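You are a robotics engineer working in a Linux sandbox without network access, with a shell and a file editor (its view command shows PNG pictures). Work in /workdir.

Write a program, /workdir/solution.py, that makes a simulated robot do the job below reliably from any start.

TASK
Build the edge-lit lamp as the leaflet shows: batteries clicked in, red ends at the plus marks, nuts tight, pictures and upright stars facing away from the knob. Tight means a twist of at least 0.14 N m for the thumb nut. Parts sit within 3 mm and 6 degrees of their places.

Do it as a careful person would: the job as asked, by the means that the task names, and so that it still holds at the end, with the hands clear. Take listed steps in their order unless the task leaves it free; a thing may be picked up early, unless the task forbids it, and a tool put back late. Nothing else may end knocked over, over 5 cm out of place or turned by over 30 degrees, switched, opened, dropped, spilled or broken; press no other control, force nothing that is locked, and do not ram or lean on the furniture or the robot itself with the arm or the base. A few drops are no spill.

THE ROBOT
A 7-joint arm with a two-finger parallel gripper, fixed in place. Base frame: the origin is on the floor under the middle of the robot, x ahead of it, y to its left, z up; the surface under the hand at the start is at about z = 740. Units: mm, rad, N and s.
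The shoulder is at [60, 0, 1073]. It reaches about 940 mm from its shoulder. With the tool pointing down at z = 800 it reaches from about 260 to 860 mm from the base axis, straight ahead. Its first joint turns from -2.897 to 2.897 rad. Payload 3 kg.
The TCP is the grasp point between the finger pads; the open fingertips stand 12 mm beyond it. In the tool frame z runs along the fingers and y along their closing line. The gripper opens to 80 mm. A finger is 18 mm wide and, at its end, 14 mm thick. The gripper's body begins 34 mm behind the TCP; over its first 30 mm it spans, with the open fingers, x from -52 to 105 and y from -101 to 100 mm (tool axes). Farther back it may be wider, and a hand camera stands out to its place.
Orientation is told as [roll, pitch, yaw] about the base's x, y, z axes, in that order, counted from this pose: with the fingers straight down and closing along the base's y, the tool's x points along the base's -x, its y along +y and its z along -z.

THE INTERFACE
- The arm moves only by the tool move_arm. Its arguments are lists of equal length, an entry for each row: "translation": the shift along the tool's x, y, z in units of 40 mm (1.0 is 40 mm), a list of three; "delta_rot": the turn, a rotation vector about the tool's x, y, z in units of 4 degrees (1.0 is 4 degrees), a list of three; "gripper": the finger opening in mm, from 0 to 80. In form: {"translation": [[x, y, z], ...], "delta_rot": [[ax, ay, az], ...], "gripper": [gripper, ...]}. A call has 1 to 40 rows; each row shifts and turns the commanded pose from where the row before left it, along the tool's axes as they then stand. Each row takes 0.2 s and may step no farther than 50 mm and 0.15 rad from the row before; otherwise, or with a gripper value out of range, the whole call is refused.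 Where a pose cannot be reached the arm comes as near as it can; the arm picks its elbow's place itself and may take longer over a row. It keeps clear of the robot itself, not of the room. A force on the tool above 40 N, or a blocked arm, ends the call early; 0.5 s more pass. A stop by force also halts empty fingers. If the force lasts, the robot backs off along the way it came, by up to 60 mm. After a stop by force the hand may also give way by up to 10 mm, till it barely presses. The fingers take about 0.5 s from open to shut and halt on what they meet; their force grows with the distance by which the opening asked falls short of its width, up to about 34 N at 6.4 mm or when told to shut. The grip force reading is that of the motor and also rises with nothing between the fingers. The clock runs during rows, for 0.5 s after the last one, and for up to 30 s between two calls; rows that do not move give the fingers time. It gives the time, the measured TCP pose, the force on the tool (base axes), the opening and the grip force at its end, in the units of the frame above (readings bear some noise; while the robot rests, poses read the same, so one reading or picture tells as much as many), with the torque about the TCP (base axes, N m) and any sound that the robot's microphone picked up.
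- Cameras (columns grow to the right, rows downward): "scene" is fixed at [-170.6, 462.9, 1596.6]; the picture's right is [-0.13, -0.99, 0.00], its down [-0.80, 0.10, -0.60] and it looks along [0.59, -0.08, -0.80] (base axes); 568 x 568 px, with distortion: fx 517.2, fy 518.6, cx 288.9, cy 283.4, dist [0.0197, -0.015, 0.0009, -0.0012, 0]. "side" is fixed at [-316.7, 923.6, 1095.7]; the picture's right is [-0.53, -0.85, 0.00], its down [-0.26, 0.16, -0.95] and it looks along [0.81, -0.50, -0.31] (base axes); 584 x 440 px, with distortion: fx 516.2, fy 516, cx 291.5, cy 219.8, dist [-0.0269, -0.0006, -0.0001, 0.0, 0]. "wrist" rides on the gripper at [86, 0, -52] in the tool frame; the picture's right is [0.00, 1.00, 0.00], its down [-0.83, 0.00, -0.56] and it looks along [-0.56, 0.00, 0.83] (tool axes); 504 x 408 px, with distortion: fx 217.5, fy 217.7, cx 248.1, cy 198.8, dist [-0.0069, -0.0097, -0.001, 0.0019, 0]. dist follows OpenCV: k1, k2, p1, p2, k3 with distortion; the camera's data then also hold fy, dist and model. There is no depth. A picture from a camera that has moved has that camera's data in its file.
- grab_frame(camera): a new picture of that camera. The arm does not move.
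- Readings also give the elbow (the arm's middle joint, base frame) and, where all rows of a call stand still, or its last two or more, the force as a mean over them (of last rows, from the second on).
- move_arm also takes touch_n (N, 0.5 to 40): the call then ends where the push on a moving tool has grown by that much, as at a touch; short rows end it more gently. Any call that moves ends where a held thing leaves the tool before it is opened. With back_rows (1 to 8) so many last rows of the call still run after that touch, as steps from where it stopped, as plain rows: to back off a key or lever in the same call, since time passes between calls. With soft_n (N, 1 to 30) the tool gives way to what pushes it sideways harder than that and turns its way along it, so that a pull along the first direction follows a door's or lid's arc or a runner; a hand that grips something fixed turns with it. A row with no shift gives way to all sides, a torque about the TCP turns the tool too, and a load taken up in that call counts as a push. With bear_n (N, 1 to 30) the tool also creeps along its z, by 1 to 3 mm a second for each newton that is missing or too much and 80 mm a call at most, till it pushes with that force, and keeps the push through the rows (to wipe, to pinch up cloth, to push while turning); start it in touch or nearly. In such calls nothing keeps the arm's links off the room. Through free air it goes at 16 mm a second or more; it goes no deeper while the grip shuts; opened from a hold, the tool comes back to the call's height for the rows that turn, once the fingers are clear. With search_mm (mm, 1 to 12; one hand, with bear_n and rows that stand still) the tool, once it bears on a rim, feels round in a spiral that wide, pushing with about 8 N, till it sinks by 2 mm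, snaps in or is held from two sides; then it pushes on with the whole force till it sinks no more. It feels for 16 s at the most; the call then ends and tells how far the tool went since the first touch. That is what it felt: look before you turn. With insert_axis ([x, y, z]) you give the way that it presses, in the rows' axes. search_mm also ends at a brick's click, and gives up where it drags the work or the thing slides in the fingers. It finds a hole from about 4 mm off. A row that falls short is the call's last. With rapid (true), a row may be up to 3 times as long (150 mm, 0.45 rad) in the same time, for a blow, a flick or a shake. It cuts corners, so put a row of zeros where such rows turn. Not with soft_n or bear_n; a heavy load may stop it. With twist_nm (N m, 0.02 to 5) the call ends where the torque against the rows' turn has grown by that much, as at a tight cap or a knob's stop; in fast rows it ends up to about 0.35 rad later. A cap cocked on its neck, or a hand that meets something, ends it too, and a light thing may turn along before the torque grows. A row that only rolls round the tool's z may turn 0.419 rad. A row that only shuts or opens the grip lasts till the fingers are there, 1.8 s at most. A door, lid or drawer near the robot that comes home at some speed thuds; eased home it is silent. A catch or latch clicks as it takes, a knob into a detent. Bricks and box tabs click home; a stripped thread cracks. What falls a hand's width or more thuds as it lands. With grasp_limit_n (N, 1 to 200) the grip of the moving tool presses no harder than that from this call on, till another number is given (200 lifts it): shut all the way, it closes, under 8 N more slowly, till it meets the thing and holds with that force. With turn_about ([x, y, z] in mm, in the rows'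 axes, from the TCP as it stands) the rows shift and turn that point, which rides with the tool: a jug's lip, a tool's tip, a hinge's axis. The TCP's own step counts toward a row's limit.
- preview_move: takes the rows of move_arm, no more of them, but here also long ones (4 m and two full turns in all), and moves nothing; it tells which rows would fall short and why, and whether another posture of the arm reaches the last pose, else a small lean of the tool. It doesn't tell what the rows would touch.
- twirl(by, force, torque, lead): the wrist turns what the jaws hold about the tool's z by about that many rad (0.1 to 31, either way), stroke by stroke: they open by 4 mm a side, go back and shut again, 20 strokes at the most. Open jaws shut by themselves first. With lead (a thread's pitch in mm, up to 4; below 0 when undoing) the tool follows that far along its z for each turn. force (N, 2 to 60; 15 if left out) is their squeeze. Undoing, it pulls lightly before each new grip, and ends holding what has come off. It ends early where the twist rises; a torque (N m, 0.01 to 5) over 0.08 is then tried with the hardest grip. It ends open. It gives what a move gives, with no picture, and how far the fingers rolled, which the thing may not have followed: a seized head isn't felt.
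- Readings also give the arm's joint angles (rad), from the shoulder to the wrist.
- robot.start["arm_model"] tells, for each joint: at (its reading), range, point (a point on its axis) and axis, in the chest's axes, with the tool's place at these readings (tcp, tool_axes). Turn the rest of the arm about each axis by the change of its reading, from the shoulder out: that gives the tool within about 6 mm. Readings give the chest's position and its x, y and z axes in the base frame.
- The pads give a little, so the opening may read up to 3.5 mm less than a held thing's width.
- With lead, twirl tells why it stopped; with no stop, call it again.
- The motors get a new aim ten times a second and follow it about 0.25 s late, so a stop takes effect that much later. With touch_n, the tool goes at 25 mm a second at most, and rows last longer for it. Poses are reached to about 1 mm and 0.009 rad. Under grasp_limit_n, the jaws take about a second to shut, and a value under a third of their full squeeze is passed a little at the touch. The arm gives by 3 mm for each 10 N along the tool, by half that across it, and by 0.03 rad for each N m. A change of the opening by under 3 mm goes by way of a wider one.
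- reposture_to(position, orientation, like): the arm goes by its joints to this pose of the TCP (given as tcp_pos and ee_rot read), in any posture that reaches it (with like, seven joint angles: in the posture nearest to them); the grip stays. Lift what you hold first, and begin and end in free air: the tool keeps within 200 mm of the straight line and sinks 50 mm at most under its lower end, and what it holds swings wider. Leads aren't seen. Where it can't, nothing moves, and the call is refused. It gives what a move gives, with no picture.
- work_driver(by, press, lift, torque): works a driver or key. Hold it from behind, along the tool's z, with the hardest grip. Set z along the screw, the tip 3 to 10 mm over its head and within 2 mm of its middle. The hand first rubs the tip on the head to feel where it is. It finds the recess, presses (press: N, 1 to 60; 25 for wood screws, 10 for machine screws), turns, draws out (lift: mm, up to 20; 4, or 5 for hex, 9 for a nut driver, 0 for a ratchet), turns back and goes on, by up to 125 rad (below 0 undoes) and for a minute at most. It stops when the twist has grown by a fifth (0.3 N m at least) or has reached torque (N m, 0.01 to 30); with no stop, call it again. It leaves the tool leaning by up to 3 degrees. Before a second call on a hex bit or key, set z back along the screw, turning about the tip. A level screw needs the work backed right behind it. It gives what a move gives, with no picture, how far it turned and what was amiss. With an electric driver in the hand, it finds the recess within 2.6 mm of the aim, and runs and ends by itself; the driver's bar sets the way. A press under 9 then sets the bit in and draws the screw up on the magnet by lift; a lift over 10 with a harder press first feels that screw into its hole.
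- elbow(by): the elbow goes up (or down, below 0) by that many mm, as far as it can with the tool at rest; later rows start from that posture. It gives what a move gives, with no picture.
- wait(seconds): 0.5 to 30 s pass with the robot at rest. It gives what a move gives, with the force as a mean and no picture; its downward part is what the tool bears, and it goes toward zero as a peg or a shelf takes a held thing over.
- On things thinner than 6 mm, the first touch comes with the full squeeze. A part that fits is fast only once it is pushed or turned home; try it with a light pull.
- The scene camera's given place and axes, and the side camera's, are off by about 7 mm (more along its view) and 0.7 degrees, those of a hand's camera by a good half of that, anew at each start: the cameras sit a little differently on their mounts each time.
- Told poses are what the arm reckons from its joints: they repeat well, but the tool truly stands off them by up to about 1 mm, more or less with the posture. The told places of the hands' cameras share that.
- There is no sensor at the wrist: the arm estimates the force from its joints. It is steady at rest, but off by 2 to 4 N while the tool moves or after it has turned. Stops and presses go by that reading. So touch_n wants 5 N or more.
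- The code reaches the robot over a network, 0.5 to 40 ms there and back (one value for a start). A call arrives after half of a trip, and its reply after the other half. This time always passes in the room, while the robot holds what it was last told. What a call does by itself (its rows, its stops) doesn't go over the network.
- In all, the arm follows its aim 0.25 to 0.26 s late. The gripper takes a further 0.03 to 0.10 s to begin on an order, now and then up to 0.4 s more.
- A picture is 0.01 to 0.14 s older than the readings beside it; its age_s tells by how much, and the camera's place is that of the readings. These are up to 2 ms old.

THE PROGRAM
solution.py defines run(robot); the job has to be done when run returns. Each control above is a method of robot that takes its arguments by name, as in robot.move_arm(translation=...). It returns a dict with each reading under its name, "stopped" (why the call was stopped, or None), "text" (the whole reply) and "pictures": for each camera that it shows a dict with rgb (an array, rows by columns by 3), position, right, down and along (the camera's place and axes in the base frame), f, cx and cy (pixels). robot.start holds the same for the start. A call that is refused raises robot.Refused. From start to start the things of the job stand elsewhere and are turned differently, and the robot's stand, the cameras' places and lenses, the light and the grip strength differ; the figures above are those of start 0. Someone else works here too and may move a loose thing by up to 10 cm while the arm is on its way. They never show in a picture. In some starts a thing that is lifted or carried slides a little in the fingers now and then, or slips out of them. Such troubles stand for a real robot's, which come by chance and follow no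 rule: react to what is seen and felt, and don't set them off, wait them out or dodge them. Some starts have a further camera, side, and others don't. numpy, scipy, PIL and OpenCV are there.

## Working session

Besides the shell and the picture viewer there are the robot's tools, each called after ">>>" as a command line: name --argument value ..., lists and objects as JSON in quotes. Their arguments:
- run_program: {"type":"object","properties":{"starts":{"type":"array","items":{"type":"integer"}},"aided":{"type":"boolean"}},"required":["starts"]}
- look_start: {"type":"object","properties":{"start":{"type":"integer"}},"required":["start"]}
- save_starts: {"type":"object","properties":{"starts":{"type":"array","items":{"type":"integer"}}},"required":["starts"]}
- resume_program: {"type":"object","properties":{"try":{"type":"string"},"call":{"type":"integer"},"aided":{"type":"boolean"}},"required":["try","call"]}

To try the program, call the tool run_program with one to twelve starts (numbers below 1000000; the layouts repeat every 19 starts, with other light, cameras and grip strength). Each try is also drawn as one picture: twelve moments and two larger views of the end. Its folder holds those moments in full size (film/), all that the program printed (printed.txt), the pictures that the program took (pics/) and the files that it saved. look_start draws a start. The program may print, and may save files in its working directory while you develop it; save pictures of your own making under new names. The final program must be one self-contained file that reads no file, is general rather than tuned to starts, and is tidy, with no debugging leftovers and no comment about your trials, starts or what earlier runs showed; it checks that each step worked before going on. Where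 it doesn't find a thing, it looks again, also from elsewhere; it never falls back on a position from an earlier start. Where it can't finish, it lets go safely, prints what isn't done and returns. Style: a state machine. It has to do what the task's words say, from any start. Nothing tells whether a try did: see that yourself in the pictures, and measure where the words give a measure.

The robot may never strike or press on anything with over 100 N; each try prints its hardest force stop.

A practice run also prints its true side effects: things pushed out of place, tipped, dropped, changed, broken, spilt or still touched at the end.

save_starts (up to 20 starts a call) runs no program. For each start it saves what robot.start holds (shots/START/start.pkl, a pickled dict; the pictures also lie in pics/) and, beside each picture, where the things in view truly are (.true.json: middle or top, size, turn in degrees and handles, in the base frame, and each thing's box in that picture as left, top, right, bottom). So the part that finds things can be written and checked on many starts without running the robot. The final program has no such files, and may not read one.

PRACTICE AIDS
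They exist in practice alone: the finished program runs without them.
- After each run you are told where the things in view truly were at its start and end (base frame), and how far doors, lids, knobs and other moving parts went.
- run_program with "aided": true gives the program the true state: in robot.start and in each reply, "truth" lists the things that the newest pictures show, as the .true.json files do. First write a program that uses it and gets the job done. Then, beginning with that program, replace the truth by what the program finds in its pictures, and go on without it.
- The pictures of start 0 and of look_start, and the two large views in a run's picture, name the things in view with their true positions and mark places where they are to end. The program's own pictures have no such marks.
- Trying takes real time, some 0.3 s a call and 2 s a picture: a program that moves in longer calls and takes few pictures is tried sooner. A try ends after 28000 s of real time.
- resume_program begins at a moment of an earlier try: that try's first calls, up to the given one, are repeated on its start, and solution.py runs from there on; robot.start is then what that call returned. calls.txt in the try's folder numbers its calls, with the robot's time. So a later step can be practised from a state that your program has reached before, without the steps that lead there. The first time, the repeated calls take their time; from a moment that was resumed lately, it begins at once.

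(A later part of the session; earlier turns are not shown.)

```bash
cd /workdir; cat src/i_worker.py src/e_arm.py src/c_parts.py
```

```text
# ---------------------------------------------------------------------------- moving and looking

TRAVEL_HEIGHTS = (62, 80, 105, 135, 175, 215, 260, 310)
SAFE_DESCENT = 55.0


class Worker:
    """The arm at the bench: it travels clear of what is known, and looks."""

    def __init__(self, robot):
        self.arm = Arm(robot)
        self.chain = self.arm.chain
        self.bench = Bench(self.chain)
        self.mount = MOUNT
        self.held, self.held_gap = None, 0.0

    def picture(self):
        return View(self.arm.picture("wrist"), self.arm.pose[:3, 3], self.arm.gap, self.mount)

    def go(self, *goals, **options):
        self.arm.move(*goals, **options)
        self._check()

    def _check(self):
        if self.held and self.arm.gap < self.held_gap - 2.5:
            name, self.held = self.held.name, None
            raise Setback(f"the {name} slipped out of the fingers")
        if self.arm.stopped:
            raise Setback(f"a move was {self.arm.stopped}")

    def _aloft(self, pose, height):
        """The way from a pose up to a height within reach, and in from the leaflet."""
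        bench, gap = self.bench, self.arm.opening
        high = raised(pose, max(0.0, bench.table + height - bench.hand_points(pose, gap, self.held)[:, 2].min()))
        inward = unit((self.chain.shoulder - high[:3, 3]) * [1, 1, 0])
        high = shift(*inward * 1.1 * max(0.0, self.chain.stretch(high) - FULL_STRETCH)) @ high
        return [high, shift(*inward * max(0.0, bench.overreach(bench.hand_points(high, gap, self.held)))) @ high]

    def _free_room(self, joints, cloud):
        """The clearance of the arm, the hand and what it holds, on their way through the air."""
        bench, tool = self.bench, self.chain.forward(joints)[0]
        points = bench.hand_points(tool, self.arm.opening, self.held)
        return min(*bench.room(tool, self.arm.opening, cloud), bench.arm_room(joints, cloud),
                   25 - bench.overreach(points), points[:, 2].min() - bench.table - 35,
                   self.held.at(tool @ self.held.pose).distance(cloud) if self.held else FAR)

    def _way_room(self, start, end, cloud):
        return min(self._free_room(joints, cloud) for joints in np.linspace(start, end, 3 + int(np.abs(end - start).max() / 0.07)))

    def travel(self, goal):
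        """Goes up as far as needed, across by the joints, and down to a pose."""
        cloud, ways = self.bench.cloud(), []
        for height in TRAVEL_HEIGHTS:
            out, back = self._aloft(self.arm.aim, height), self._aloft(goal, height)
            start, end = self.chain.solve(out[1]), self.chain.solve(back[1])
            if end is not None:
                room = self._way_room(self.arm.joints if start is None else start, end, cloud)
                ways.append((min(room, 14), -height, out, back, end))
                if room >= 14:
                    break
        if not ways:
            raise Setback("a place is out of reach")
        _, _, out, back, end = max(ways, key=lambda way: way[:2])
        out = [pose for pose, before in zip(out, [self.arm.aim, *out]) if norm((pose - before)[:3, 3]) > 2]
        if out:
            self.go(*out)
        self.arm.swing(back[1], end)
        self._check()
        if norm((back[0] - back[1])[:3, 3]) > 2:
            self.go(back[0], speed=80)
        self.go(goal, rest=1, speed=SAFE_DESCENT)

    def view_of(self, point, side=0.0, distance=260.0):
        """A picture of a point from well above it, from the robot's side or another."""
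        cloud, yaws = self.bench.cloud(), self.chain.bearing(point) + side + np.array([0, 0.5, -0.5])
        for lift, yaw, lean in product((0, 45, 90, 150), yaws, (-0.3, -0.1, 0.1, 0.3)):
            tool = hand_at((0, 0, 0), yaw, lean)
            tool[:3, 3] = point - apply(tool @ MOUNT, (0, -0.2 * distance, distance))
            tool = raised(tool, lift + max(0.0, self.bench.table + 175 - tool[2, 3]))
            joints = self.chain.solve(tool) if self.chain.stretch(tool) < FULL_STRETCH - 10 else None
            if joints is not None and self._free_room(joints, cloud) > 14:
                self.travel(tool)
                return self.picture()
        raise Setback("there is no place to look from")

    def sweep(self, bearings, distance):
        """Pictures of the table from high above."""
        views, self.arm.opening = [], 0.0
        for bearing in sorted(bearings, reverse=self.chain.bearing(self.arm.pose[:3, 3]) > np.mean(bearings)):
            tool = hand_at(self.chain.around(bearing, distance, self.bench.table + 320), bearing, -0.22)
            if self.chain.solve(tool) is not None:
                self.travel(tool)
                views.append(self.picture())
        return views

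    def stand_clear(self):
        bearing = self.chain.bearing(self.arm.pose[:3, 3])
        self.travel(hand_at(self.chain.around(bearing, 450, self.bench.table + 300), bearing))

    def _outline_of_base(self, view):
        """The base's edges in one view, wherever in it the base shows."""
        base, sigma = self.bench.base, np.array([5, 5, 8, 0.01, 0.01, 0.03])
        matches = BASE_LOOK.matches(view, base.pose[2, 3], lambda points: norm(points - base.pose[:3, 3], axis=1) < 240, 2)
        for guess in [pose for _, pose in matches] + [base.pose]:
            pose, share, _ = measure(base.at(guess), [view], [], sigma, (10, 6, 3, 2))
            if share > 0.75:
                return Edges(view, base.at(pose), [], 2)
        raise Setback("the base was not seen from above")

    def _fit_mount(self, outlines):
        """The camera's pose on the tool and the base's pose that suit all views, with the base at its known height."""
        base = self.bench.base

        def misfit(twelve):
            mount, pose = MOUNT @ nudge(twelve[:6]), base.pose @ nudge(twelve[6:])
            return np.concatenate([edges.misfit(inv(edges.view.tool @ mount) @ pose) for edges in outlines])

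        sigma = np.array([4, 4, 4, 0.007, 0.007, 0.007, 10, 10, 0.1, 0.002, 0.002, 0.1])
        change, _ = least_squares(misfit, sigma, rounds=10)
        if np.percentile(np.abs(misfit(change)), 80) > 1.0:
            raise Setback("the base did not show alike from all sides")
        return MOUNT @ nudge(change[:6]), base.pose @ nudge(change[6:])

    def calibrate(self):
        """Finds the camera's true place on the tool by turning over the base, and the table's height by touch."""
        bench, arm, base, outlines = self.bench, self.arm, self.bench.base, []
        base.pose = flat(*base.pose[:2, 3], bench.table + PLATE_HEIGHT, yaw_of(base.pose))
        bearing = self.chain.bearing(base.pose[:3, 3])
        above = self.chain.around(bearing, min(730.0, self.chain.distance(base.pose[:3, 3])), bench.table + 125)
        for yaw in (-0.5, 0.0, 0.5, 1.0):
            self.travel(hand_at(above, bearing + yaw * math.pi))
            outlines.append(self._outline_of_base(self.picture()))
        _, base.pose = self._fit_mount(outlines)
        spot = min(apply(base.pose, lattice((-15, 15), (-50, 10), FINGERTIP)), key=self.chain.distance)
        arm.opening = 0.0
        self.go(*(hand_at(spot + height * UP, bearing + math.pi) for height in (35, 15)), rest=2, speed=SAFE_DESCENT)
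        if arm.feel(-35 * UP):
            raise Setback("the base plate was not felt")
        base.pose[2, 3] = arm.pose[2, 3] - FINGERTIP - 0.2
        bench.table = base.pose[2, 3] - PLATE_HEIGHT
        self.go(raised(arm.aim, 10))
        self.mount, base.pose = self._fit_mount(outlines)


# ---------------------------------------------------------------------------- the arm

ROW_TIME = 0.2
FULL_STRETCH = 713.0


class Setback(Exception):
    """A step did not work and has to be tried anew."""
    weight = 1


class DeadEnd(Setback):
    """No way was found to do a step, which only a fresh look can change."""
    weight = 3


class Chain:
    """The arm's seven joints."""

    def __init__(self, start):
        model, chest = start["arm_model"], np.array(start["chest position"])
        self.rest, self.limits = np.array(model["at"]), np.array(model["range"])
        self.points, self.axes = np.array(model["point"]) + chest, unit(np.array(model["axis"]))
        self.tool = shift(*(model["tcp"] + chest))
        self.tool[:3, :3] = np.array(model["tool_axes"]).T
        self.shoulder = self.points[1]
        wrist = apply(inv(self.tool), self.points[5])
        self.wrist_back, self.wrist_aside = -wrist[2], norm(wrist[:2])

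    def forward(self, joints):
        """The tool's pose, and a point on each joint's axis with that axis."""
        pose, points, axes = np.eye(4), [], []
        for point, axis, angle in zip(self.points, self.axes, joints - self.rest):
            points.append(apply(pose, point))
            axes.append(pose[:3, :3] @ axis)
            step = turn(*axis * angle)
            step[:3, 3] = point - step[:3, :3] @ point
            pose = pose @ step
        return pose @ self.tool, np.array(points), np.array(axes)

    def stretch(self, pose):
        """The least distance of the wrist from the shoulder with the tool at this pose."""
        shoulder = apply(inv(pose), self.shoulder)
        return math.hypot(shoulder[2] + self.wrist_back, norm(shoulder[:2]) - self.wrist_aside)

    def bearing(self, point):
        return math.atan2(point[1] - self.shoulder[1], point[0] - self.shoulder[0])

    def distance(self, points):
        return norm(np.asarray(points)[..., :2] - self.shoulder[:2], axis=-1)

    def around(self, bearing, distance, height):
        return np.array([*(self.shoulder[:2] + distance * np.array([math.cos(bearing), math.sin(bearing)])), height])

    def solve(self, pose, margin=0.04):
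        """Joint angles for a pose with the elbow up and a margin to their limits, or None."""
        bearing, (low, high) = self.bearing(pose[:3, 3]), self.limits.T
        middle = (low[6] + high[6]) / 2
        joints = np.array([bearing, 0.6, 0, 1.6, 0, 0.9, middle + wrap(bearing - yaw_of(pose) - middle)])
        for count in range(60):
            now, points, axes = self.forward(joints)
            error = np.r_[(pose - now)[:3, 3] / 300, cv2.Rodrigues(pose[:3, :3] @ now[:3, :3].T)[0].ravel()]
            if count > 12 and norm(error) < 1e-3:
                return joints if (joints > low + margin).all() and (joints < high - margin).all() else None
            slope = np.vstack([np.cross(axes, now[:3, 3] - points).T / 300, axes.T])
            inverse = slope.T @ inv(slope @ slope.T + 1e-4 * np.eye(6))
            upright = -0.4 * joints * (np.arange(7) == 2) * (count < 12)
            step = inverse @ (error - slope @ upright) + upright
            joints = joints + step * min(1.0, 0.4 / max(np.abs(step).max(), 1e-9))
        return None


class Arm:
    """Moves in terms of poses. The aim is the pose last asked for, the pose is the one measured."""

    def __init__(self, robot):
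        self.robot, self.chain = robot, Chain(robot.start)
        self.opening = robot.start["finger_gap"]
        self._read(robot.start)

    def _read(self, reply, aim=None):
        roll, pitch, yaw = reply["ee_rot"]
        self.pose = shift(*reply["tcp_pos"]) @ turn(z=yaw) @ turn(y=pitch) @ turn(x=roll) @ FINGERS_DOWN
        self.gap, self.joints = reply["finger_gap"], np.array(reply["joint angles"])
        self.stopped, self.heard = reply["stopped"], str(reply.get("heard"))
        self.aim = self.pose if aim is None or self.stopped else aim
        return not self.stopped

    def _rows(self, poses, **options):
        for first in range(0, len(poses), 40):
            batch = poses[first:first + 40]
            rows = np.array([offset(a, b) for a, b in zip([self.aim, *batch], batch)])
            reply = self.robot.move_arm(translation=(rows[:, :3] / 40).tolist(),
                                        delta_rot=(np.degrees(rows[:, 3:]) / 4).tolist(),
                                        gripper=[float(np.clip(self.opening, 0, 80))] * len(rows), **options)
            if not self._read(reply, batch[-1]):
                return False
        return True

    def move(self, *goals, speed=150.0, rest=0, **options):
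        """Goes through the poses in straight lines; false if the move was stopped."""
        poses = []
        for start, goal in zip([self.aim, *goals], goals):
            way = offset(start, goal)
            count = max(1, math.ceil(norm(way[:3]) / (speed * ROW_TIME)), math.ceil(norm(way[3:]) / 0.12))
            poses += [start @ nudge(way * (i + 1) / count) for i in range(count)]
        return self._rows(poses + poses[-1:] * rest, **options)

    def feel(self, step, speed=9.0, touch_n=8.0):
        """Shifts the tool until it touches something; true if it went all the way."""
        start, way = self.aim, unit(step)
        if self.move(shift(*step) @ start, speed=speed, touch_n=touch_n):
            return True
        if norm(offset(start, self.pose)[3:]) < 0.02:
            self.aim = shift(*way * ((self.pose - start)[:3, 3] @ way)) @ start
        return False

    def swing(self, goal, joints, splits=3):
        """Goes to a pose by the joints, in halves where the whole way is refused."""
        upright = goal @ FINGERS_DOWN
        angles = [math.atan2(upright[2, 1], upright[2, 2]), -math.asin(upright[2, 0]),
                  math.atan2(upright[1, 0], upright[0, 0])]
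        try:
            reply = self.robot.reposture_to(position=goal[:3, 3].tolist(), orientation=angles, like=joints.tolist())
        except self.robot.Refused:
            if not splits:
                raise
            half = (self.joints + joints) / 2
            return self.swing(self.chain.forward(half)[0], half, splits - 1) and self.swing(goal, joints, splits - 1)
        return self._read(reply, goal)

    def grip(self, opening, force=200.0):
        self.opening = opening
        self._rows([self.aim] * 2, grasp_limit_n=force)

    def twirl(self, **options):
        """Turns what is between the jaws; gives how far the fingers rolled."""
        reply = self.robot.twirl(**options)
        self._read(reply)
        self.opening = self.gap
        return reply["fingers rolled"]

    def picture(self, camera):
        return self.robot.grab_frame(camera=camera)["pictures"][camera]


# ---------------------------------------------------------------------------- the kit

PLATE_HEIGHT = 11.0
POST_HEIGHT = 33.8
DECK_THICKNESS = 5.0
DECK_TOP = POST_HEIGHT + DECK_THICKNESS
STUD_TOP = 47.0
GROOVE_FLOOR = 11.5
ROWS = {"blue": 16.0, "pink": -12.0, "green": -40.0}
CLIPS = (-57.0, 0.0, 57.0)
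CLIP_ROW, CLIP_HEIGHT = 48.0, 10.8
STUDS = [(-103.0, 78.0), (103.0, 78.0), (103.0, -78.0), (-103.0, -78.0)]
KNOB = (0.0, 52.0)
PANE_TOPS = {
    "blue": [(-58, 138), (-40, 152), (0, 152), (35, 140), (58, 118)],
    "pink": [(-58, 62), (24, 118), (58, 85.3)],
    "green": [(-58, 80), (-25, 80), (20, 70.5), (58, 55)],
}
PANELS = {"left panel": (141, "print"), "right panel": (141, "print"),
          "long panel": (191, "print"), "star panel": (191, "birch")}
BATTEN_HEIGHT = 20.0
MAT_THICKNESS = 5.0
RACK_FLOOR = 6.0
RACK_SLOTS = {"left panel": -132.0, "right panel": -88.0, "long panel": -44.0, "star panel": 0.0,
              "green pane": 44.0, "pink pane": 88.0, "blue pane": 132.0}
FINGERTIP = 12.0


def base_solids():
    solids = [box((-110, 110), (-85, 85), (-PLATE_HEIGHT, 0), "pale", 6)]
    for (x, y) in STUDS:
        for xs, ys in (((95.9, 110), (70.9, 85)), ((90, 95.9), (79.5, 85)), ((90, 95.9), (70.9, 74.5)),
                       ((90, 99.5), (65, 70.9)), ((104.5, 110), (65, 70.9))):
            solids.append(box(np.copysign(xs, x), np.copysign(ys, y), (0, POST_HEIGHT), "black"))
        solids.append(disc(x, y, 2.5, (POST_HEIGHT, STUD_TOP), "unknown", sides=8))
    for side, (tone, y) in product((-1, 1), ROWS.items()):
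        solids.append(disc(side * 74, y, 6.1, (0, 0.1), tone))
        solids.append(box((side * 60.6, side * 63.6), span(y, 10.6), (0, 5.8), "black"))
        solids += [box((side * 42, side * 60.6), span(y + wall, 1.5), (0, 5.8), "black") for wall in (-9.1, 9.1)]
    for x, end in product(CLIPS, (-18, 18)):
        solids += [box(span(x + end, 3), span(CLIP_ROW + jaw, 1.5), (0, 11.2), "black") for jaw in (-8.9, 8.9)]
        solids.append(box(span(x + end, 3), span(CLIP_ROW, 7.4), (0, 3), "unknown"))
    solids += [box(span(x, 2), span(CLIP_ROW, 6), (0, 15), "unknown") for x in (-85.5, -28.5, 28.5, 85.5)]
    return solids


def bar_solids(tone):
    walls = [Solid([(side * 2.4, GROOVE_FLOOR), (side * 7, GROOVE_FLOOR), (side * 7, 18), (side * 5.2, 17.9)],
                   -60, 60, tone, ALONG_X) for side in (-1, 1)]
    strip = box((-58, 58), (-2.3, 2.3), (GROOVE_FLOOR, GROOVE_FLOOR + 0.3), "pale")
    return [box((-60, 60), (-7, 7), (0, GROOVE_FLOOR), tone, 1.5), *walls, strip]


def battery_solids():
    return [disc(0, 0, 7, (-24, 12.2), "navy", ALONG_X), disc(0, 0, 7, (12.2, 24), "red", ALONG_X)]


def panel_solids(length, tone):
    return [box(span(0, length / 2), (-2, 2), (0, 33), tone, 1.3)]


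def deck_solids():
    solids = [box((-114, 114), (-89, 89), (0, DECK_THICKNESS), "wood"),
              disc(*KNOB, 14, (DECK_THICKNESS, 26.3), "black")]
    face = (DECK_THICKNESS, DECK_THICKNESS + 0.05)
    solids += [box((-58.9, 58.9), span(y, 2.6), face, "slot") for y in ROWS.values()]
    return solids + [disc(x, y, 3.2, face, "unknown", sides=8) for x, y in STUDS]


def nut_solids():
    return [disc(0, 0, 10.6, (0, 11.5), "brass"), disc(0, 0, 8.7, (11.5, 14), "brass")]


def pane_solids(tone):
    return [Solid([(-58, 0), (58, 0), *PANE_TOPS[tone]], -2, 2, tone, ALONG_Y, 1.3)]


def rack_solids():
    return [box((-45, 45), (-150, 22), (-RACK_FLOOR, 12), "grey"), box((-45, 45), (22, 150), (-RACK_FLOOR, 28), "grey")]


def mat_solids():
    return [box((-32, 32), (-43, 43), (0, MAT_THICKNESS), "grey")]


@lru_cache(maxsize=None)
def fingers(gap):
    """The two fingers at an opening, in the tool's axes."""
    outlines = (((0, FINGERTIP), (13.8, FINGERTIP), (15.3, -5), (0, -5)),
                ((8, -5), (15.3, -5), (25, -20), (26, -36), (9, -36)))
    return Body("fingers", [Solid([(side * (gap / 2 + y), z) for y, z in outline], -9.5, 9.5, "unknown", ALONG_X)
                            for outline in outlines for side in (-1, 1)])


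PALM = Body("palm", [
    Solid([(-19, -35), (19, -35), (31, -70), (31, -105), (-31, -105), (-31, -70)], -102, 102, "unknown", ALONG_Y, 4),
    Solid([(96, -44), (114, -62), (92, -88), (30, -95), (30, -82), (74, -60)], -16, 16, "unknown", ALONG_Y, 4),
    box((-53, -25), (-22, 22), (-86, -47), "unknown", 4),
    disc(0, 0, 48, (-260, -105), "unknown", sides=12),
    box((-48, 80), (-48, 88), (-145, -105), "unknown", 8),
])
```

```bash
cd /workdir; cat src/g_kinds.py src/j_planner.py
```

```text
# ---------------------------------------------------------------------------- grips and steps

HALF_TURN = turn(z=math.pi)
SIDES = (0.0, math.pi)
SKEWS = (0.0, 0.3, -0.3, 0.6, -0.6, 0.9, -0.9)
PICK_LEANS = (0.0, 0.2, -0.2, -0.4, -0.62)
PRESS_HOVER = 4.0


class Grip:
    """The tool's pose on a part as it holds, and as it picks; only a direct grip can fit the part."""

    def __init__(self, cost, width, hold, skew=0.0, direct=True, roll=0.0):
        self.cost, self.width, self.hold, self.direct = cost, width, hold, direct
        self.span = width / math.cos(skew) + 19 * abs(math.tan(skew)) / hold[2, 2] ** 2 + 12 * abs(roll)
        tips = apply(hold, (0, 0, FINGERTIP))
        self.pick = shift(*tips + (width / 2 + 19) * abs(roll) * UP) @ turn(z=skew) @ turn(x=roll) @ shift(*-tips) @ hold

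    def higher(self, height):
        twin = copy.copy(self)
        twin.pick = raised(self.pick, height)
        return twin


def reaching_down(x, y, tips, yaw, lean):
    """A tool pose whose lowest fingertip corner is at a height."""
    return hand_at((x, y, tips + FINGERTIP * math.cos(lean) + 9.5 * abs(math.sin(lean))), yaw, lean)


def rolled_grips(width, places, tips):
    """Grips with the hand tipped to one side, for a part that lies close to something tall."""
    return [Grip(2 + abs(x) / 60 + 2 * abs(lean) + 5 * abs(roll), width, reaching_down(x, 0, tips, yaw, lean),
                 direct=False, roll=side * roll)
            for x, yaw, lean, side, roll in product(places, SIDES, (0, -0.2, -0.35, -0.55), (-1, 1), (0.1, 0.2, 0.38))]


def bar_grips(tips):
    """A bar is held by its upper half, so that the fingers pass its neighbours. Gripped askew, it turns into line."""
    grips = [Grip(abs(x) / 60 + 2 * abs(lean) + 8 * abs(skew), 14, reaching_down(x, 0, tips, yaw, lean), skew, not skew)
             for x, yaw, lean, skew in product((0, -14, 14, -28, 28, -48, 48), SIDES, PICK_LEANS, SKEWS)]
    return grips + rolled_grips(14, (0, -45, 45), 2)


def battery_grips():
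    """A battery is held only with the pads well down its sides, or by its ends."""
    grips = []
    for x, yaw, lean, skew in product((0, -6, 6, -16, 16), SIDES, PICK_LEANS, SKEWS):
        hold = reaching_down(x, 0, -7.3, yaw, lean)
        grips.append(Grip(abs(x) / 10 + 2 * abs(lean) + 3 * abs(skew), 14, hold, skew, abs(x) < 10 and not skew))
    for yaw, lean, skew in product(SIDES, (0, 0.2, -0.2, -0.3, -0.4, -0.55, -0.68), (0, 0.2, -0.2)):
        hold = reaching_down(0, 0, -6, yaw + math.pi / 2, lean)
        grips.append(Grip(1 + abs(lean) + 3 * abs(skew), 48, hold, skew, False))
    return grips + [grip for grip in rolled_grips(14, (0, -12, 12), -7.3) if grip.span < 17]


def plain_grips(length, width, height):
    """Grips with which a toppled part can be carried as it lies."""
    places, tips = {0, *span(0, length // 60 * 14), *span(0, length // 60 * 24)}, max(2, height - 20)
    across = [(width, 0.0)] + [(length, math.pi / 2)] * int(length < 60)
    return rolled_grips(width, places, tips) + [
        Grip(abs(x) / 60 + 2 * abs(lean) + 8 * abs(skew), size, reaching_down(x, 0, tips, yaw + side, lean), skew, False)
        for (size, yaw), x, side, lean, skew in product(across, places, SIDES, PICK_LEANS, SKEWS)]


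def panel_grips(length):
    grips = []
    for x, yaw, lean in product(np.linspace(-1, 1, 9) * (length / 2 - 20), SIDES, (0, 0.15, 0.3, 0.45, -0.2, -0.4)):
        pose = reaching_down(x, 0, 15, yaw, lean)
        end = apply(inv(pose), lattice(math.copysign(length / 2, pose[0, 0]), 0, (0, 33)))
        seen = apply(inv(MOUNT), end)
        hidden = (np.abs(seen[:, 1]) > 0.8 * seen[:, 2]).any()
        grips.append(Grip(abs(x) / 80 + abs(lean) + 2 * hidden, 4, pose))
    return grips


def pane_grips(tone):
    corners = np.array(PANE_TOPS[tone], float)
    spots = np.vstack([corners, (corners[1:] + corners[:-1]) / 2])
    inward = unit((0, corners[:, 1].mean() - 40) - spots)
    leans = (0, 0.3, 0.55, 0.66, 0.75, -0.3, -0.55, -0.66, -0.75, -0.85, -0.95, -1.15)
    return [Grip(abs(x) / 60 + abs(lean) + (10 - depth) / 6, 4, hand_at((x, 0, z), yaw, lean))
            for depth in (10, 4) for (x, z), yaw, lean in product(spots + depth * inward, SIDES, leans)]


def deck_grips():
    return [Grip(2 * abs(lean) + 1 - math.cos(yaw + math.pi / 2), 28, reaching_down(*KNOB, DECK_THICKNESS + 2, yaw, lean))
            for yaw, lean in product(turns(24), (0, -0.2, -0.35, -0.5, -0.65))]


def nut_grips():
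    return [Grip(3 * abs(lean), 21, reaching_down(0, 0, 3, yaw, lean), direct=lean == 0)
            for yaw, lean in product(turns(12), (0, -0.25, -0.45, -0.65))]


def post_grips():
    return [Grip(2 * abs(lean), 20, reaching_down(math.copysign(100, x), math.copysign(75, y), 13, yaw, lean))
            for (x, y), yaw, lean in product(STUDS, turns(4), (0, -0.25))]


def pushes(y, tips, gap, leans):
    """Places for the fingers side by side across a thing's y, leaning along it."""
    return [Grip(abs(lean - leans[0]), gap, reaching_down(0, y, tips, side * math.pi / 2, side * lean))
            for side, lean in product((1, -1), leans)]


def top_of(part):
    """The point nearest to the middle of a part's top."""
    top = part.points[part.points[:, 2] > part.points[:, 2].max() - 0.3]
    return top[norm(top - top.mean(0), axis=1).argmin()]


def presses(x, y, z):
    """Places for the shut fingers just above a point."""
    return [Grip(abs(math.cos(yaw)), 0, reaching_down(x, y, z + PRESS_HOVER, yaw, 0)) for yaw in turns(8)]


BEHIND_GREEN_PANE = [grip for y, tips in product((62, 67), (48, 58)) for grip in pushes(y, tips, 30, (0.2, 0.35, 0.5))]
BEFORE_RACK_STEP = pushes(6, 15, 50, (0.0, 0.15, 0.3))
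BEYOND_DECK_SLOT = pushes(ROWS["green"] + 3, DECK_THICKNESS - 3, 0, (0.65,))[1:]


class Kind(Body):
    """A kind of part. It lies with its origin at rest above the table, and goes in by depth, one of its ends first."""

    def __init__(self, name, solids, grips, depth, flips, ends=(), look=None, rest=0.0, count=1):
        super().__init__(name, solids)
        self.grips, self.flips = sorted(grips, key=lambda grip: grip.cost), flips
        self.ends, self.look, self.rest, self.count = ends, look, rest, count
        self.release, self.rise = RELEASES.get(name, (np.eye(4), 0.0))
        self.depth = depth - self.release[2, 3]
        self.leans = LEANS.get(name.split()[-1], [np.eye(4)])
        self.place, self.spins, self.slack = np.eye(4), [0.0], 0.0

    def askew(self, lean):
        """Whether a lean in its seat is too much to leave."""
        middle = (0, 0, self.corners[:, 2].max() / 2)
        return len(self.leans) > 1 and (abs(apply(lean, middle)[1]) > 2.0 or abs(offset(np.eye(4), lean)[3]) > 0.1)

    def posture(self, roll, better, turning, spins, slack=0.0):
        """Adds a way of lying. With the turning grips, the part can be set down within a slack of the better one."""
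        low, high = apply(roll, self.corners).min(0), apply(roll, self.corners).max(0)
        place = shift(*(low + high) / [-2, -2, np.inf] - low * UP) @ roll
        twin = Kind(self.name, [solid.placed(place) for solid in self.solids],
                    turning(place) + plain_grips(*high - low), 0, [np.eye(4)] if slack else self.flips, look=self.look)
        twin.place, twin.better, twin.spins, twin.slack = place, better, turns(spins), slack
        self.postures = twin.postures = self.postures or [self]
        self.postures.append(twin)
        return twin

    def lies_like(self, other):
        return self.solids is other.solids and (len(self.spins) == 1 or self.pose[:3, 0] @ other.pose[:3, 0] > 0.9)

    def turned(self, spot):
        """The poses in which to let go of a toppled part, so that it comes to lie in the better posture at a spot."""
        poses = [spot @ turn(x=self.slack) @ self.better.place @ flip @ inv(self.place) for flip in self.flips]
        return [raised(pose, spot[2, 3] - apply(pose, self.corners)[:, 2].min()) for pose in poses]

    def settled(self, pose):
        """The part as it comes to lie when let go at a pose."""
        if self.better is None or pose[2, 2] > 0.9:
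            return self.at(pose)
        level = max((pose @ self.place @ flip @ inv(self.better.place) for flip in self.flips), key=lambda p: p[2, 2])
        return self.better.at(flat(*level[:2, 3], apply(pose, self.corners)[:, 2].min(), yaw_of(level)))


def with_bar_postures(bar):
    """The hand can't roll near the table, so a toppled bar is stood on its end and laid down anew."""
    def at_ends(width, sides, place=np.eye(4)):
        return [Grip(0.75 + lean, width, place @ reaching_down(48 * math.cos(yaw), 0, 2, yaw, lean))
                for yaw, lean in product(sides, (-0.75, -0.62))]

    standing = bar.posture(turn(y=-math.pi / 2), bar, lambda place: at_ends(14, [0.0], place), 2)
    bar.posture(turn(x=math.pi / 2), standing, lambda _: at_ends(18, SIDES), 2)
    bar.posture(turn(x=math.pi), standing, lambda _: at_ends(14, SIDES), 1)
    return bar


def with_nut_postures(nut):
    """A toppled nut is turned about the line of the grip, by most of a quarter turn at a time."""
    def across(height):
        tools = [reaching_down(0, 0, 1.2, side * math.pi / 2, lean) for side, lean in ((1, 0.49), (-1, -0.78))]
        return [Grip(0, 21, shift(y=tool[1, 2] * (tool[2, 3] - height) / tool[2, 2]) @ tool) for tool in tools]

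    on_side = nut.posture(turn(x=math.pi / 2), nut, lambda _: across(10.6), 12, 0.3)
    nut.posture(turn(x=math.pi), on_side, lambda _: across(8.0), 1, 0.3)
    return nut


def make_kinds():
    def ends(length):
        return lattice(span(0, length / 2), 0, 0)

    one_way, either_way = [np.eye(4)], [np.eye(4), HALF_TURN]
    kinds = [
        Kind("battery", battery_solids(), battery_grips(), 8, one_way, (), BATTERY_LOOK, 7.0, len(CLIPS)),
        Kind("deck", deck_solids(), deck_grips(), STUD_TOP - POST_HEIGHT, one_way, np.c_[STUDS, np.zeros(4)],
             DECK_LOOK, BATTEN_HEIGHT),
        with_nut_postures(Kind("nut", nut_solids(), nut_grips(), STUD_TOP - DECK_TOP, [turn(z=a) for a in turns(8)],
                               (), NUT_LOOK, count=len(STUDS))),
    ]
    for tone in ROWS:
        bar = Kind(f"{tone} bar", bar_solids(tone), bar_grips(8 if tone == "pink" else 10), 5.8, either_way, ends(120), bar_look(tone))
        kinds.append(with_bar_postures(bar))
        kinds.append(Kind(f"{tone} pane", pane_solids(tone), pane_grips(tone), DECK_TOP - GROOVE_FLOOR, one_way, ends(116)))
    for name, (length, tone) in PANELS.items():
        kinds.append(Kind(name, panel_solids(length, tone), panel_grips(length), POST_HEIGHT,
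                          one_way if name == "star panel" else either_way, ends(length)))
    return {kind.name: kind for kind in kinds}


# The leaflet's steps: a kind of part and its pose in the lamp. The middle bar goes first to leave the fingers room.
STEPS = (
    [(f"{tone} bar", shift(y=ROWS[tone])) for tone in ("pink", "blue", "green")]
    + [("battery", shift(x, CLIP_ROW, CLIP_HEIGHT)) for x in CLIPS]
    + [("long panel", shift(y=77)), ("left panel", flat(-102, 0, 0, math.pi / 2)),
       ("right panel", flat(102, 0, 0, math.pi / 2)), ("star panel", shift(y=-77)), ("deck", shift(z=POST_HEIGHT))]
    + [("nut", shift(x, y, DECK_TOP)) for x, y in STUDS]
    + [(f"{tone} pane", shift(0, ROWS[tone], GROOVE_FLOOR)) for tone in ("blue", "pink", "green")]
)
# Where a close neighbour leaves the fingers no room, a part is lowered leaning away from it, raised so far that the
# fingers open above the neighbour, and left to settle by itself.
RELEASES = {"blue bar": (shift(0, -0.55, 1.4) @ turn(x=-0.2), 2.5), "green bar": (shift(0, 0.55, 1.4) @ turn(x=0.2), 2.5),
            "pink pane": (shift(0, 0.6, 13) @ turn(x=0.055), 0.0), "green pane": (shift(0, 0.5, 9) @ turn(x=0.04), 0.0)}
# How a part may stand in its seat: a bar can wedge between its walls, and a pane leans within the play of its slot.
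LEANS = {"bar": [np.eye(4)] + [shift(0, side * 0.84, 2) @ turn(x=side * 0.29) for side in (-1, 1)],
         "pane": [shift(z=10) @ turn(x=roll) @ shift(z=-10) for roll in sorted(0.037 * np.arange(-5, 6), key=abs)]}


# ---------------------------------------------------------------------------- choosing grips

HOVER = 45.0
EASY_GRIPS = 12


class Plan:
    """A part, the grip to take it with, and the pose that it is to get."""

    def __init__(self, part, grip, opening, goal, cost):
        self.part, self.grip, self.opening, self.goal, self.cost = part, grip, opening, goal, cost


def strain(bench, tool, gap, cloud, least, leeway=35.0):
    """How awkward it is to come straight down to a tool pose; infinite where that can't be done."""
    chain, poses = bench.chain, [raised(tool, height) for height in (0, 12, 28, HOVER)]
    slack = FULL_STRETCH - max(map(chain.stretch, poses))
    if slack < 0 or bench.overreach(bench.hand_points(tool, gap)) > leeway:
        return math.inf
    near = cloud[norm(cloud - tool[:3, 3], axis=1) < 330]
    finger_room, palm_room = np.min([bench.room(pose, gap, near) for pose in poses], 0)
    joints = chain.solve(tool, 0.16) if finger_room > least and palm_room > 2 else None
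    arm_room = -1 if joints is None else bench.arm_room(joints, cloud)
    if arm_room < 0:
        return math.inf
    return sum(2 * max(0.0, 1 - room / ample) ** 2
               for room, ample in ((finger_room, 3), (palm_room, 7), (palm_room, 14), (arm_room, 20), (slack, 12)))


def pick_strain(bench, part, grip, cloud):
    """The strain of a pick, and the opening to come down with."""
    tool, points = part.pose @ grip.pick, apply(part.pose, part.points)
    if PALM.at(tool).distance(points) < 4:
        return math.inf, None
    for spare, extra in ((14, 0.0), (9, 0.3), (5, 1.0)):
        cost = strain(bench, tool, min(80.0, grip.span + spare), cloud, 0.3, max(35.0, bench.overreach(points)))
        if cost < math.inf:
            jostles = not grip.direct and part.at(tool @ inv(grip.hold)).distance(cloud) < 0
            return cost + extra + 3 * jostles, grip.span + spare
    return math.inf, None


def best_plan(bench, parts, goals, direct=True, clutter=np.zeros((0, 3))):
    """The easiest way to bring one of the parts to one of the goals, or None."""
    best = None
    for part in parts:
        cloud = np.vstack([bench.cloud(part), clutter])
        above = cloud[cloud[:, 2] > apply(part.pose, part.corners)[:, 2].min() + 1.5]
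        for grip in part.grips:
            if best and grip.cost >= best.cost - 0.1:
                break
            cost, opening = pick_strain(bench, part, grip, above) if grip.direct or not direct else (math.inf, None)
            for goal in goals:
                if grip.cost + cost < (best.cost - 0.1 if best else math.inf):
                    total = grip.cost + cost + strain(bench, goal @ grip.hold, grip.width, cloud, 0.0)
                    if total < (best.cost if best else math.inf):
                        best = Plan(part, grip, opening, goal, total)
    return best


def best_slide(bench, way):
    """The easiest grip on a post with which the base can be led along a way, or None."""
    base, cloud, best = bench.base, bench.cloud(bench.base), None
    for grip in base.grips:
        cost, opening = pick_strain(bench, base, grip, cloud)
        for pose in way[::-2]:
            if grip.cost + cost < (best.cost if best else math.inf):
                cost = max(cost, strain(bench, pose @ grip.hold, grip.width, cloud, 0.0))
        if grip.cost + cost < (best.cost if best else math.inf):
            best = Plan(base, grip, opening, way[-1], grip.cost + cost)
    return best


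def best_push(bench, body, grips):
    """The easiest of the places from which the fingers can push a body, or None."""
    cloud = bench.cloud(body, bench.battens) if body.name == "deck" else bench.cloud()
    costs = [grip.cost + strain(bench, body.pose @ grip.hold, grip.width, cloud, 1.5) for grip in grips]
    return grips[np.argmin(costs)] if min(costs) < math.inf else None


def can_take(bench, part, cloud):
    """Whether one of a part's easier direct grips is free."""
    grips = [grip for grip in part.grips if grip.direct][:EASY_GRIPS]
    return any(pick_strain(bench, part, grip, cloud)[0] < 2 for grip in grips)


# ---------------------------------------------------------------------------- choosing places

CELL = 5.0
CLUTTER_HEIGHTS = (15.0, 33.0)
STUD_REACH = 788.0
TWIRL_RADIUS, TWIRL_HEIGHT = 120.0, 95.0
# The green pane goes in from the side, best from the lamp's left; the wrist is then about here in the lamp's plan.
WRIST_AT_GREEN_PANE = -195 - 40j
BASE_OUTLINE = in_plan(np.vstack([lattice((-110, 110), np.linspace(-85, 85, 12), 0),
                                  lattice(np.linspace(-110, 110, 15), (-85, 85), 0)]))


def best_spots(spots, merits, count):
    """The spots of most merit that lie well apart."""
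    for _ in range(count):
        if len(spots):
            spot = spots[merits.argmax()]
            yield spot
            apart = np.abs(spots - spot) > 50
            spots, merits = spots[apart], merits[apart]


class Floor:
    """A plan of the table, with the cells that show something other than the table or a known thing."""

    def __init__(self, bench, views):
        self.bench = bench
        self.corner = in_plan(bench.base.pose[:3, 3]) - (700 + 700j)
        steps = np.arange(0, 1400, CELL)
        self.spots = self.corner + steps + 1j * steps[:, None]
        points = np.stack([self.spots.real, self.spots.imag, np.full(self.spots.shape, bench.table)], -1)
        bare = np.max([view.probe("table", points, unseen=0.0) for view in views], 0) > 0.5
        self.strange = np.zeros(bare.shape, np.uint8)
        strange = ~bare & (self.clearance(bench.bodies()) > 25)
        self.strange = cv2.morphologyEx(strange.astype(np.uint8), cv2.MORPH_OPEN, np.ones((2, 2), np.uint8))

    def _cells(self, spots):
        cells = (spots - self.corner) / CELL
        return np.clip(np.rint(np.stack([cells.real, cells.imag], -1)), 0, len(self.spots) - 1).astype(np.int32)

    def clearance(self, bodies, strange=1):
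        """Each cell's distance from the bodies and, as a rule, from anything strange."""
        taken = self.strange * strange
        for body in bodies:
            cv2.fillConvexPoly(taken, cv2.convexHull(self._cells(in_plan(apply(body.pose, body.corners)))), 1)
        return CELL * np.minimum(cv2.distanceTransform(1 - taken, cv2.DIST_L2, 5), len(taken))

    def read(self, plan, spots):
        cells = self._cells(spots)
        return plan[cells[..., 1], cells[..., 0]]

    def clutter(self, part):
        """Points on the rims of whatever strange things there are, except close to a part."""
        rims = self.spots[self.strange > cv2.erode(self.strange, np.ones((3, 3), np.uint8))]
        rims = rims[np.abs(rims - in_plan(apply(part.pose, part.points[::12]))[:, None]).min(0) > 35]
        return np.vstack([np.c_[rims.real, rims.imag, np.full(len(rims), self.bench.table + z)] for z in CLUTTER_HEIGHTS])

    def margins(self, spots, yaws):
        """For places of the base: by how much the hand can reach all studs and twirl there clear of the panes."""
        bench = self.bench
        studs = spots[:, None] + np.exp(1j * yaws)[:, None] * in_plan(STUDS)
        cloud = bench.cloud()
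        tall = cKDTree(np.vstack([cloud[cloud[:, 2] > bench.table + TWIRL_HEIGHT], bench.chain.shoulder])[:, :2])
        room = tall.query(np.stack([studs.real, studs.imag], -1), distance_upper_bound=2 * TWIRL_RADIUS)[0]
        return np.minimum(STUD_REACH - np.abs(studs - in_plan(bench.chain.shoulder)), room - TWIRL_RADIUS).min(1)

    def base_margin(self):
        pose = self.bench.base.pose
        return self.margins(in_plan([pose[:3, 3]]), np.array([yaw_of(pose)]))[0]

    def _poorness(self, spots, yaws):
        """How poor the places are for building the lamp; infinite where that can't be done."""
        margins = self.margins(spots, yaws)
        wrist = np.abs(spots + np.exp(1j * yaws) * WRIST_AT_GREEN_PANE - in_plan(self.bench.chain.shoulder))
        costs = 10 * (wrist > 745) + np.maximum(0, 520 - wrist) / 30 - np.minimum(margins, 25) / 40
        return np.where(margins > 7, costs, np.inf)

    @staticmethod
    def _gaps(parts, spots, yaws):
        """How far each part lies from the base at each of its places."""
        gaps = np.zeros((len(parts), len(spots)))
        for row, part in zip(gaps, parts):
            local = (in_plan(apply(part.pose, part.points[::12]))[:, None] - spots) / np.exp(1j * yaws)
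            row[:] = np.maximum(np.abs(local.real) - 110, np.abs(local.imag) - 85).min(0)
        return gaps

    def base_way(self, small):
        """Poses along which the base can slide to a good place, and which of the small parts are in its way."""
        bench, start = self.bench, self.bench.base.pose
        moves = lattice(range(-24, 25), range(-24, 25), range(-20, 21))
        spots, yaws = in_plan(start[:3, 3]) + 10 * in_plan(moves), yaw_of(start) + 0.1 * moves[:, 2]
        plan = self.clearance(bench.bodies(bench.base, *small))
        rooms = self.read(plan, spots[:, None] + np.exp(1j * yaws)[:, None] * BASE_OUTLINE).min(1)
        free = (rooms >= CELL) | (norm(moves, axis=1) < 2.5) & (rooms >= rooms[len(rooms) // 2])
        moves, spots, yaws, rooms = moves[free], spots[free], yaws[free], rooms[free]
        first, gaps = norm(moves, axis=1).argmin(), self._gaps(small, spots, yaws)
        brushed = gaps < np.minimum(8, gaps[:, [first]])
        tolls = 1 + 0.5 * brushed.sum(0) + 3 * np.maximum(0, 1 - rooms / 25) ** 2
        a, b = cKDTree(moves).query_pairs(1.8, output_type="ndarray").T
        lengths = norm((moves[a] - moves[b]) * [0.1, 0.1, 0.15], axis=1) * (tolls[a] + tolls[b]) / 2
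        costs, before = csgraph.dijkstra(coo_matrix((lengths, (a, b)), (len(moves),) * 2), False, first, True)
        costs += self._poorness(spots, yaws) + (gaps < 22).sum(0) + np.where(rooms < 2 * CELL, np.inf, 0)
        if costs.min() == np.inf:
            raise DeadEnd("there is no place within reach for the base")
        path = [costs.argmin()]
        while path[0] != first:
            path.insert(0, before[path[0]])
        blocks = brushed[:, path].any(1) | (gaps[:, path[-1]] < 22)
        return ([flat(spots[i].real, spots[i].imag, start[2, 3], yaws[i]) for i in path],
                [part for part, blocked in zip(small, blocks) if blocked])

    def parking(self, part, shunned, most):
        """Poses for a part on bare table within easy reach and clear of the shunned bodies, so many for each yaw."""
        bench = self.bench
        plan = np.minimum(self.clearance(bench.bodies(part)), self.clearance(shunned, strange=0) - 17)
        tall = self.clearance([bench.base, bench.rack, *shunned])
        distances = np.abs(self.spots - in_plan(bench.chain.shoulder))
        spots = self.spots[(distances > 400) & (distances < 740) & (plan > 20)]
        ease = np.minimum(self.read(tall, spots), 70) / 4 - np.abs(spots - in_plan(bench.base.pose[:3, 3])) / 60
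        poses, cloud = [], np.vstack([bench.cloud(part)] + [apply(body.pose, body.points) for body in shunned[-1:]])
        for yaw in turns(4, math.pi):
            outline = spots[:, None] + np.exp(1j * yaw) * in_plan(part.points[::12])
            room = self.read(plan, outline).min(1, initial=np.inf)
            merits = (np.minimum(room, 35) + ease)[room > 15]
            places = (flat(spot.real, spot.imag, bench.table + part.rest, yaw)
                      for spot in best_spots(spots[room > 15], merits, most + 3))
            for place in islice((place for place in places if can_take(bench, part.at(place), cloud)), most):
                poses += [place, place @ HALF_TURN]
        return poses

    def clearings(self, part, posture):
        """Poses for a part in a posture at the most open places: those in which it could be taken again, and all."""
        bench, poses = self.bench, []
        plan, cloud = self.clearance(bench.bodies(part)), np.vstack([bench.cloud(part), self.clutter(part)])
        distances = np.abs(self.spots - in_plan(bench.chain.shoulder))
        within = (distances > 340) & (distances < 780) & (plan > 20)
        for spot in best_spots(self.spots[within], (plan - np.maximum(0, distances - 700) / 2)[within], 12):
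            poses += [flat(spot.real, spot.imag, bench.table, yaw) for yaw in turns(8)
                      if self.read(plan, spot + np.exp(1j * yaw) * in_plan(posture.points[::12])).min() > 12]
        return [pose for pose in poses if can_take(bench, posture.at(pose), cloud)], poses
```

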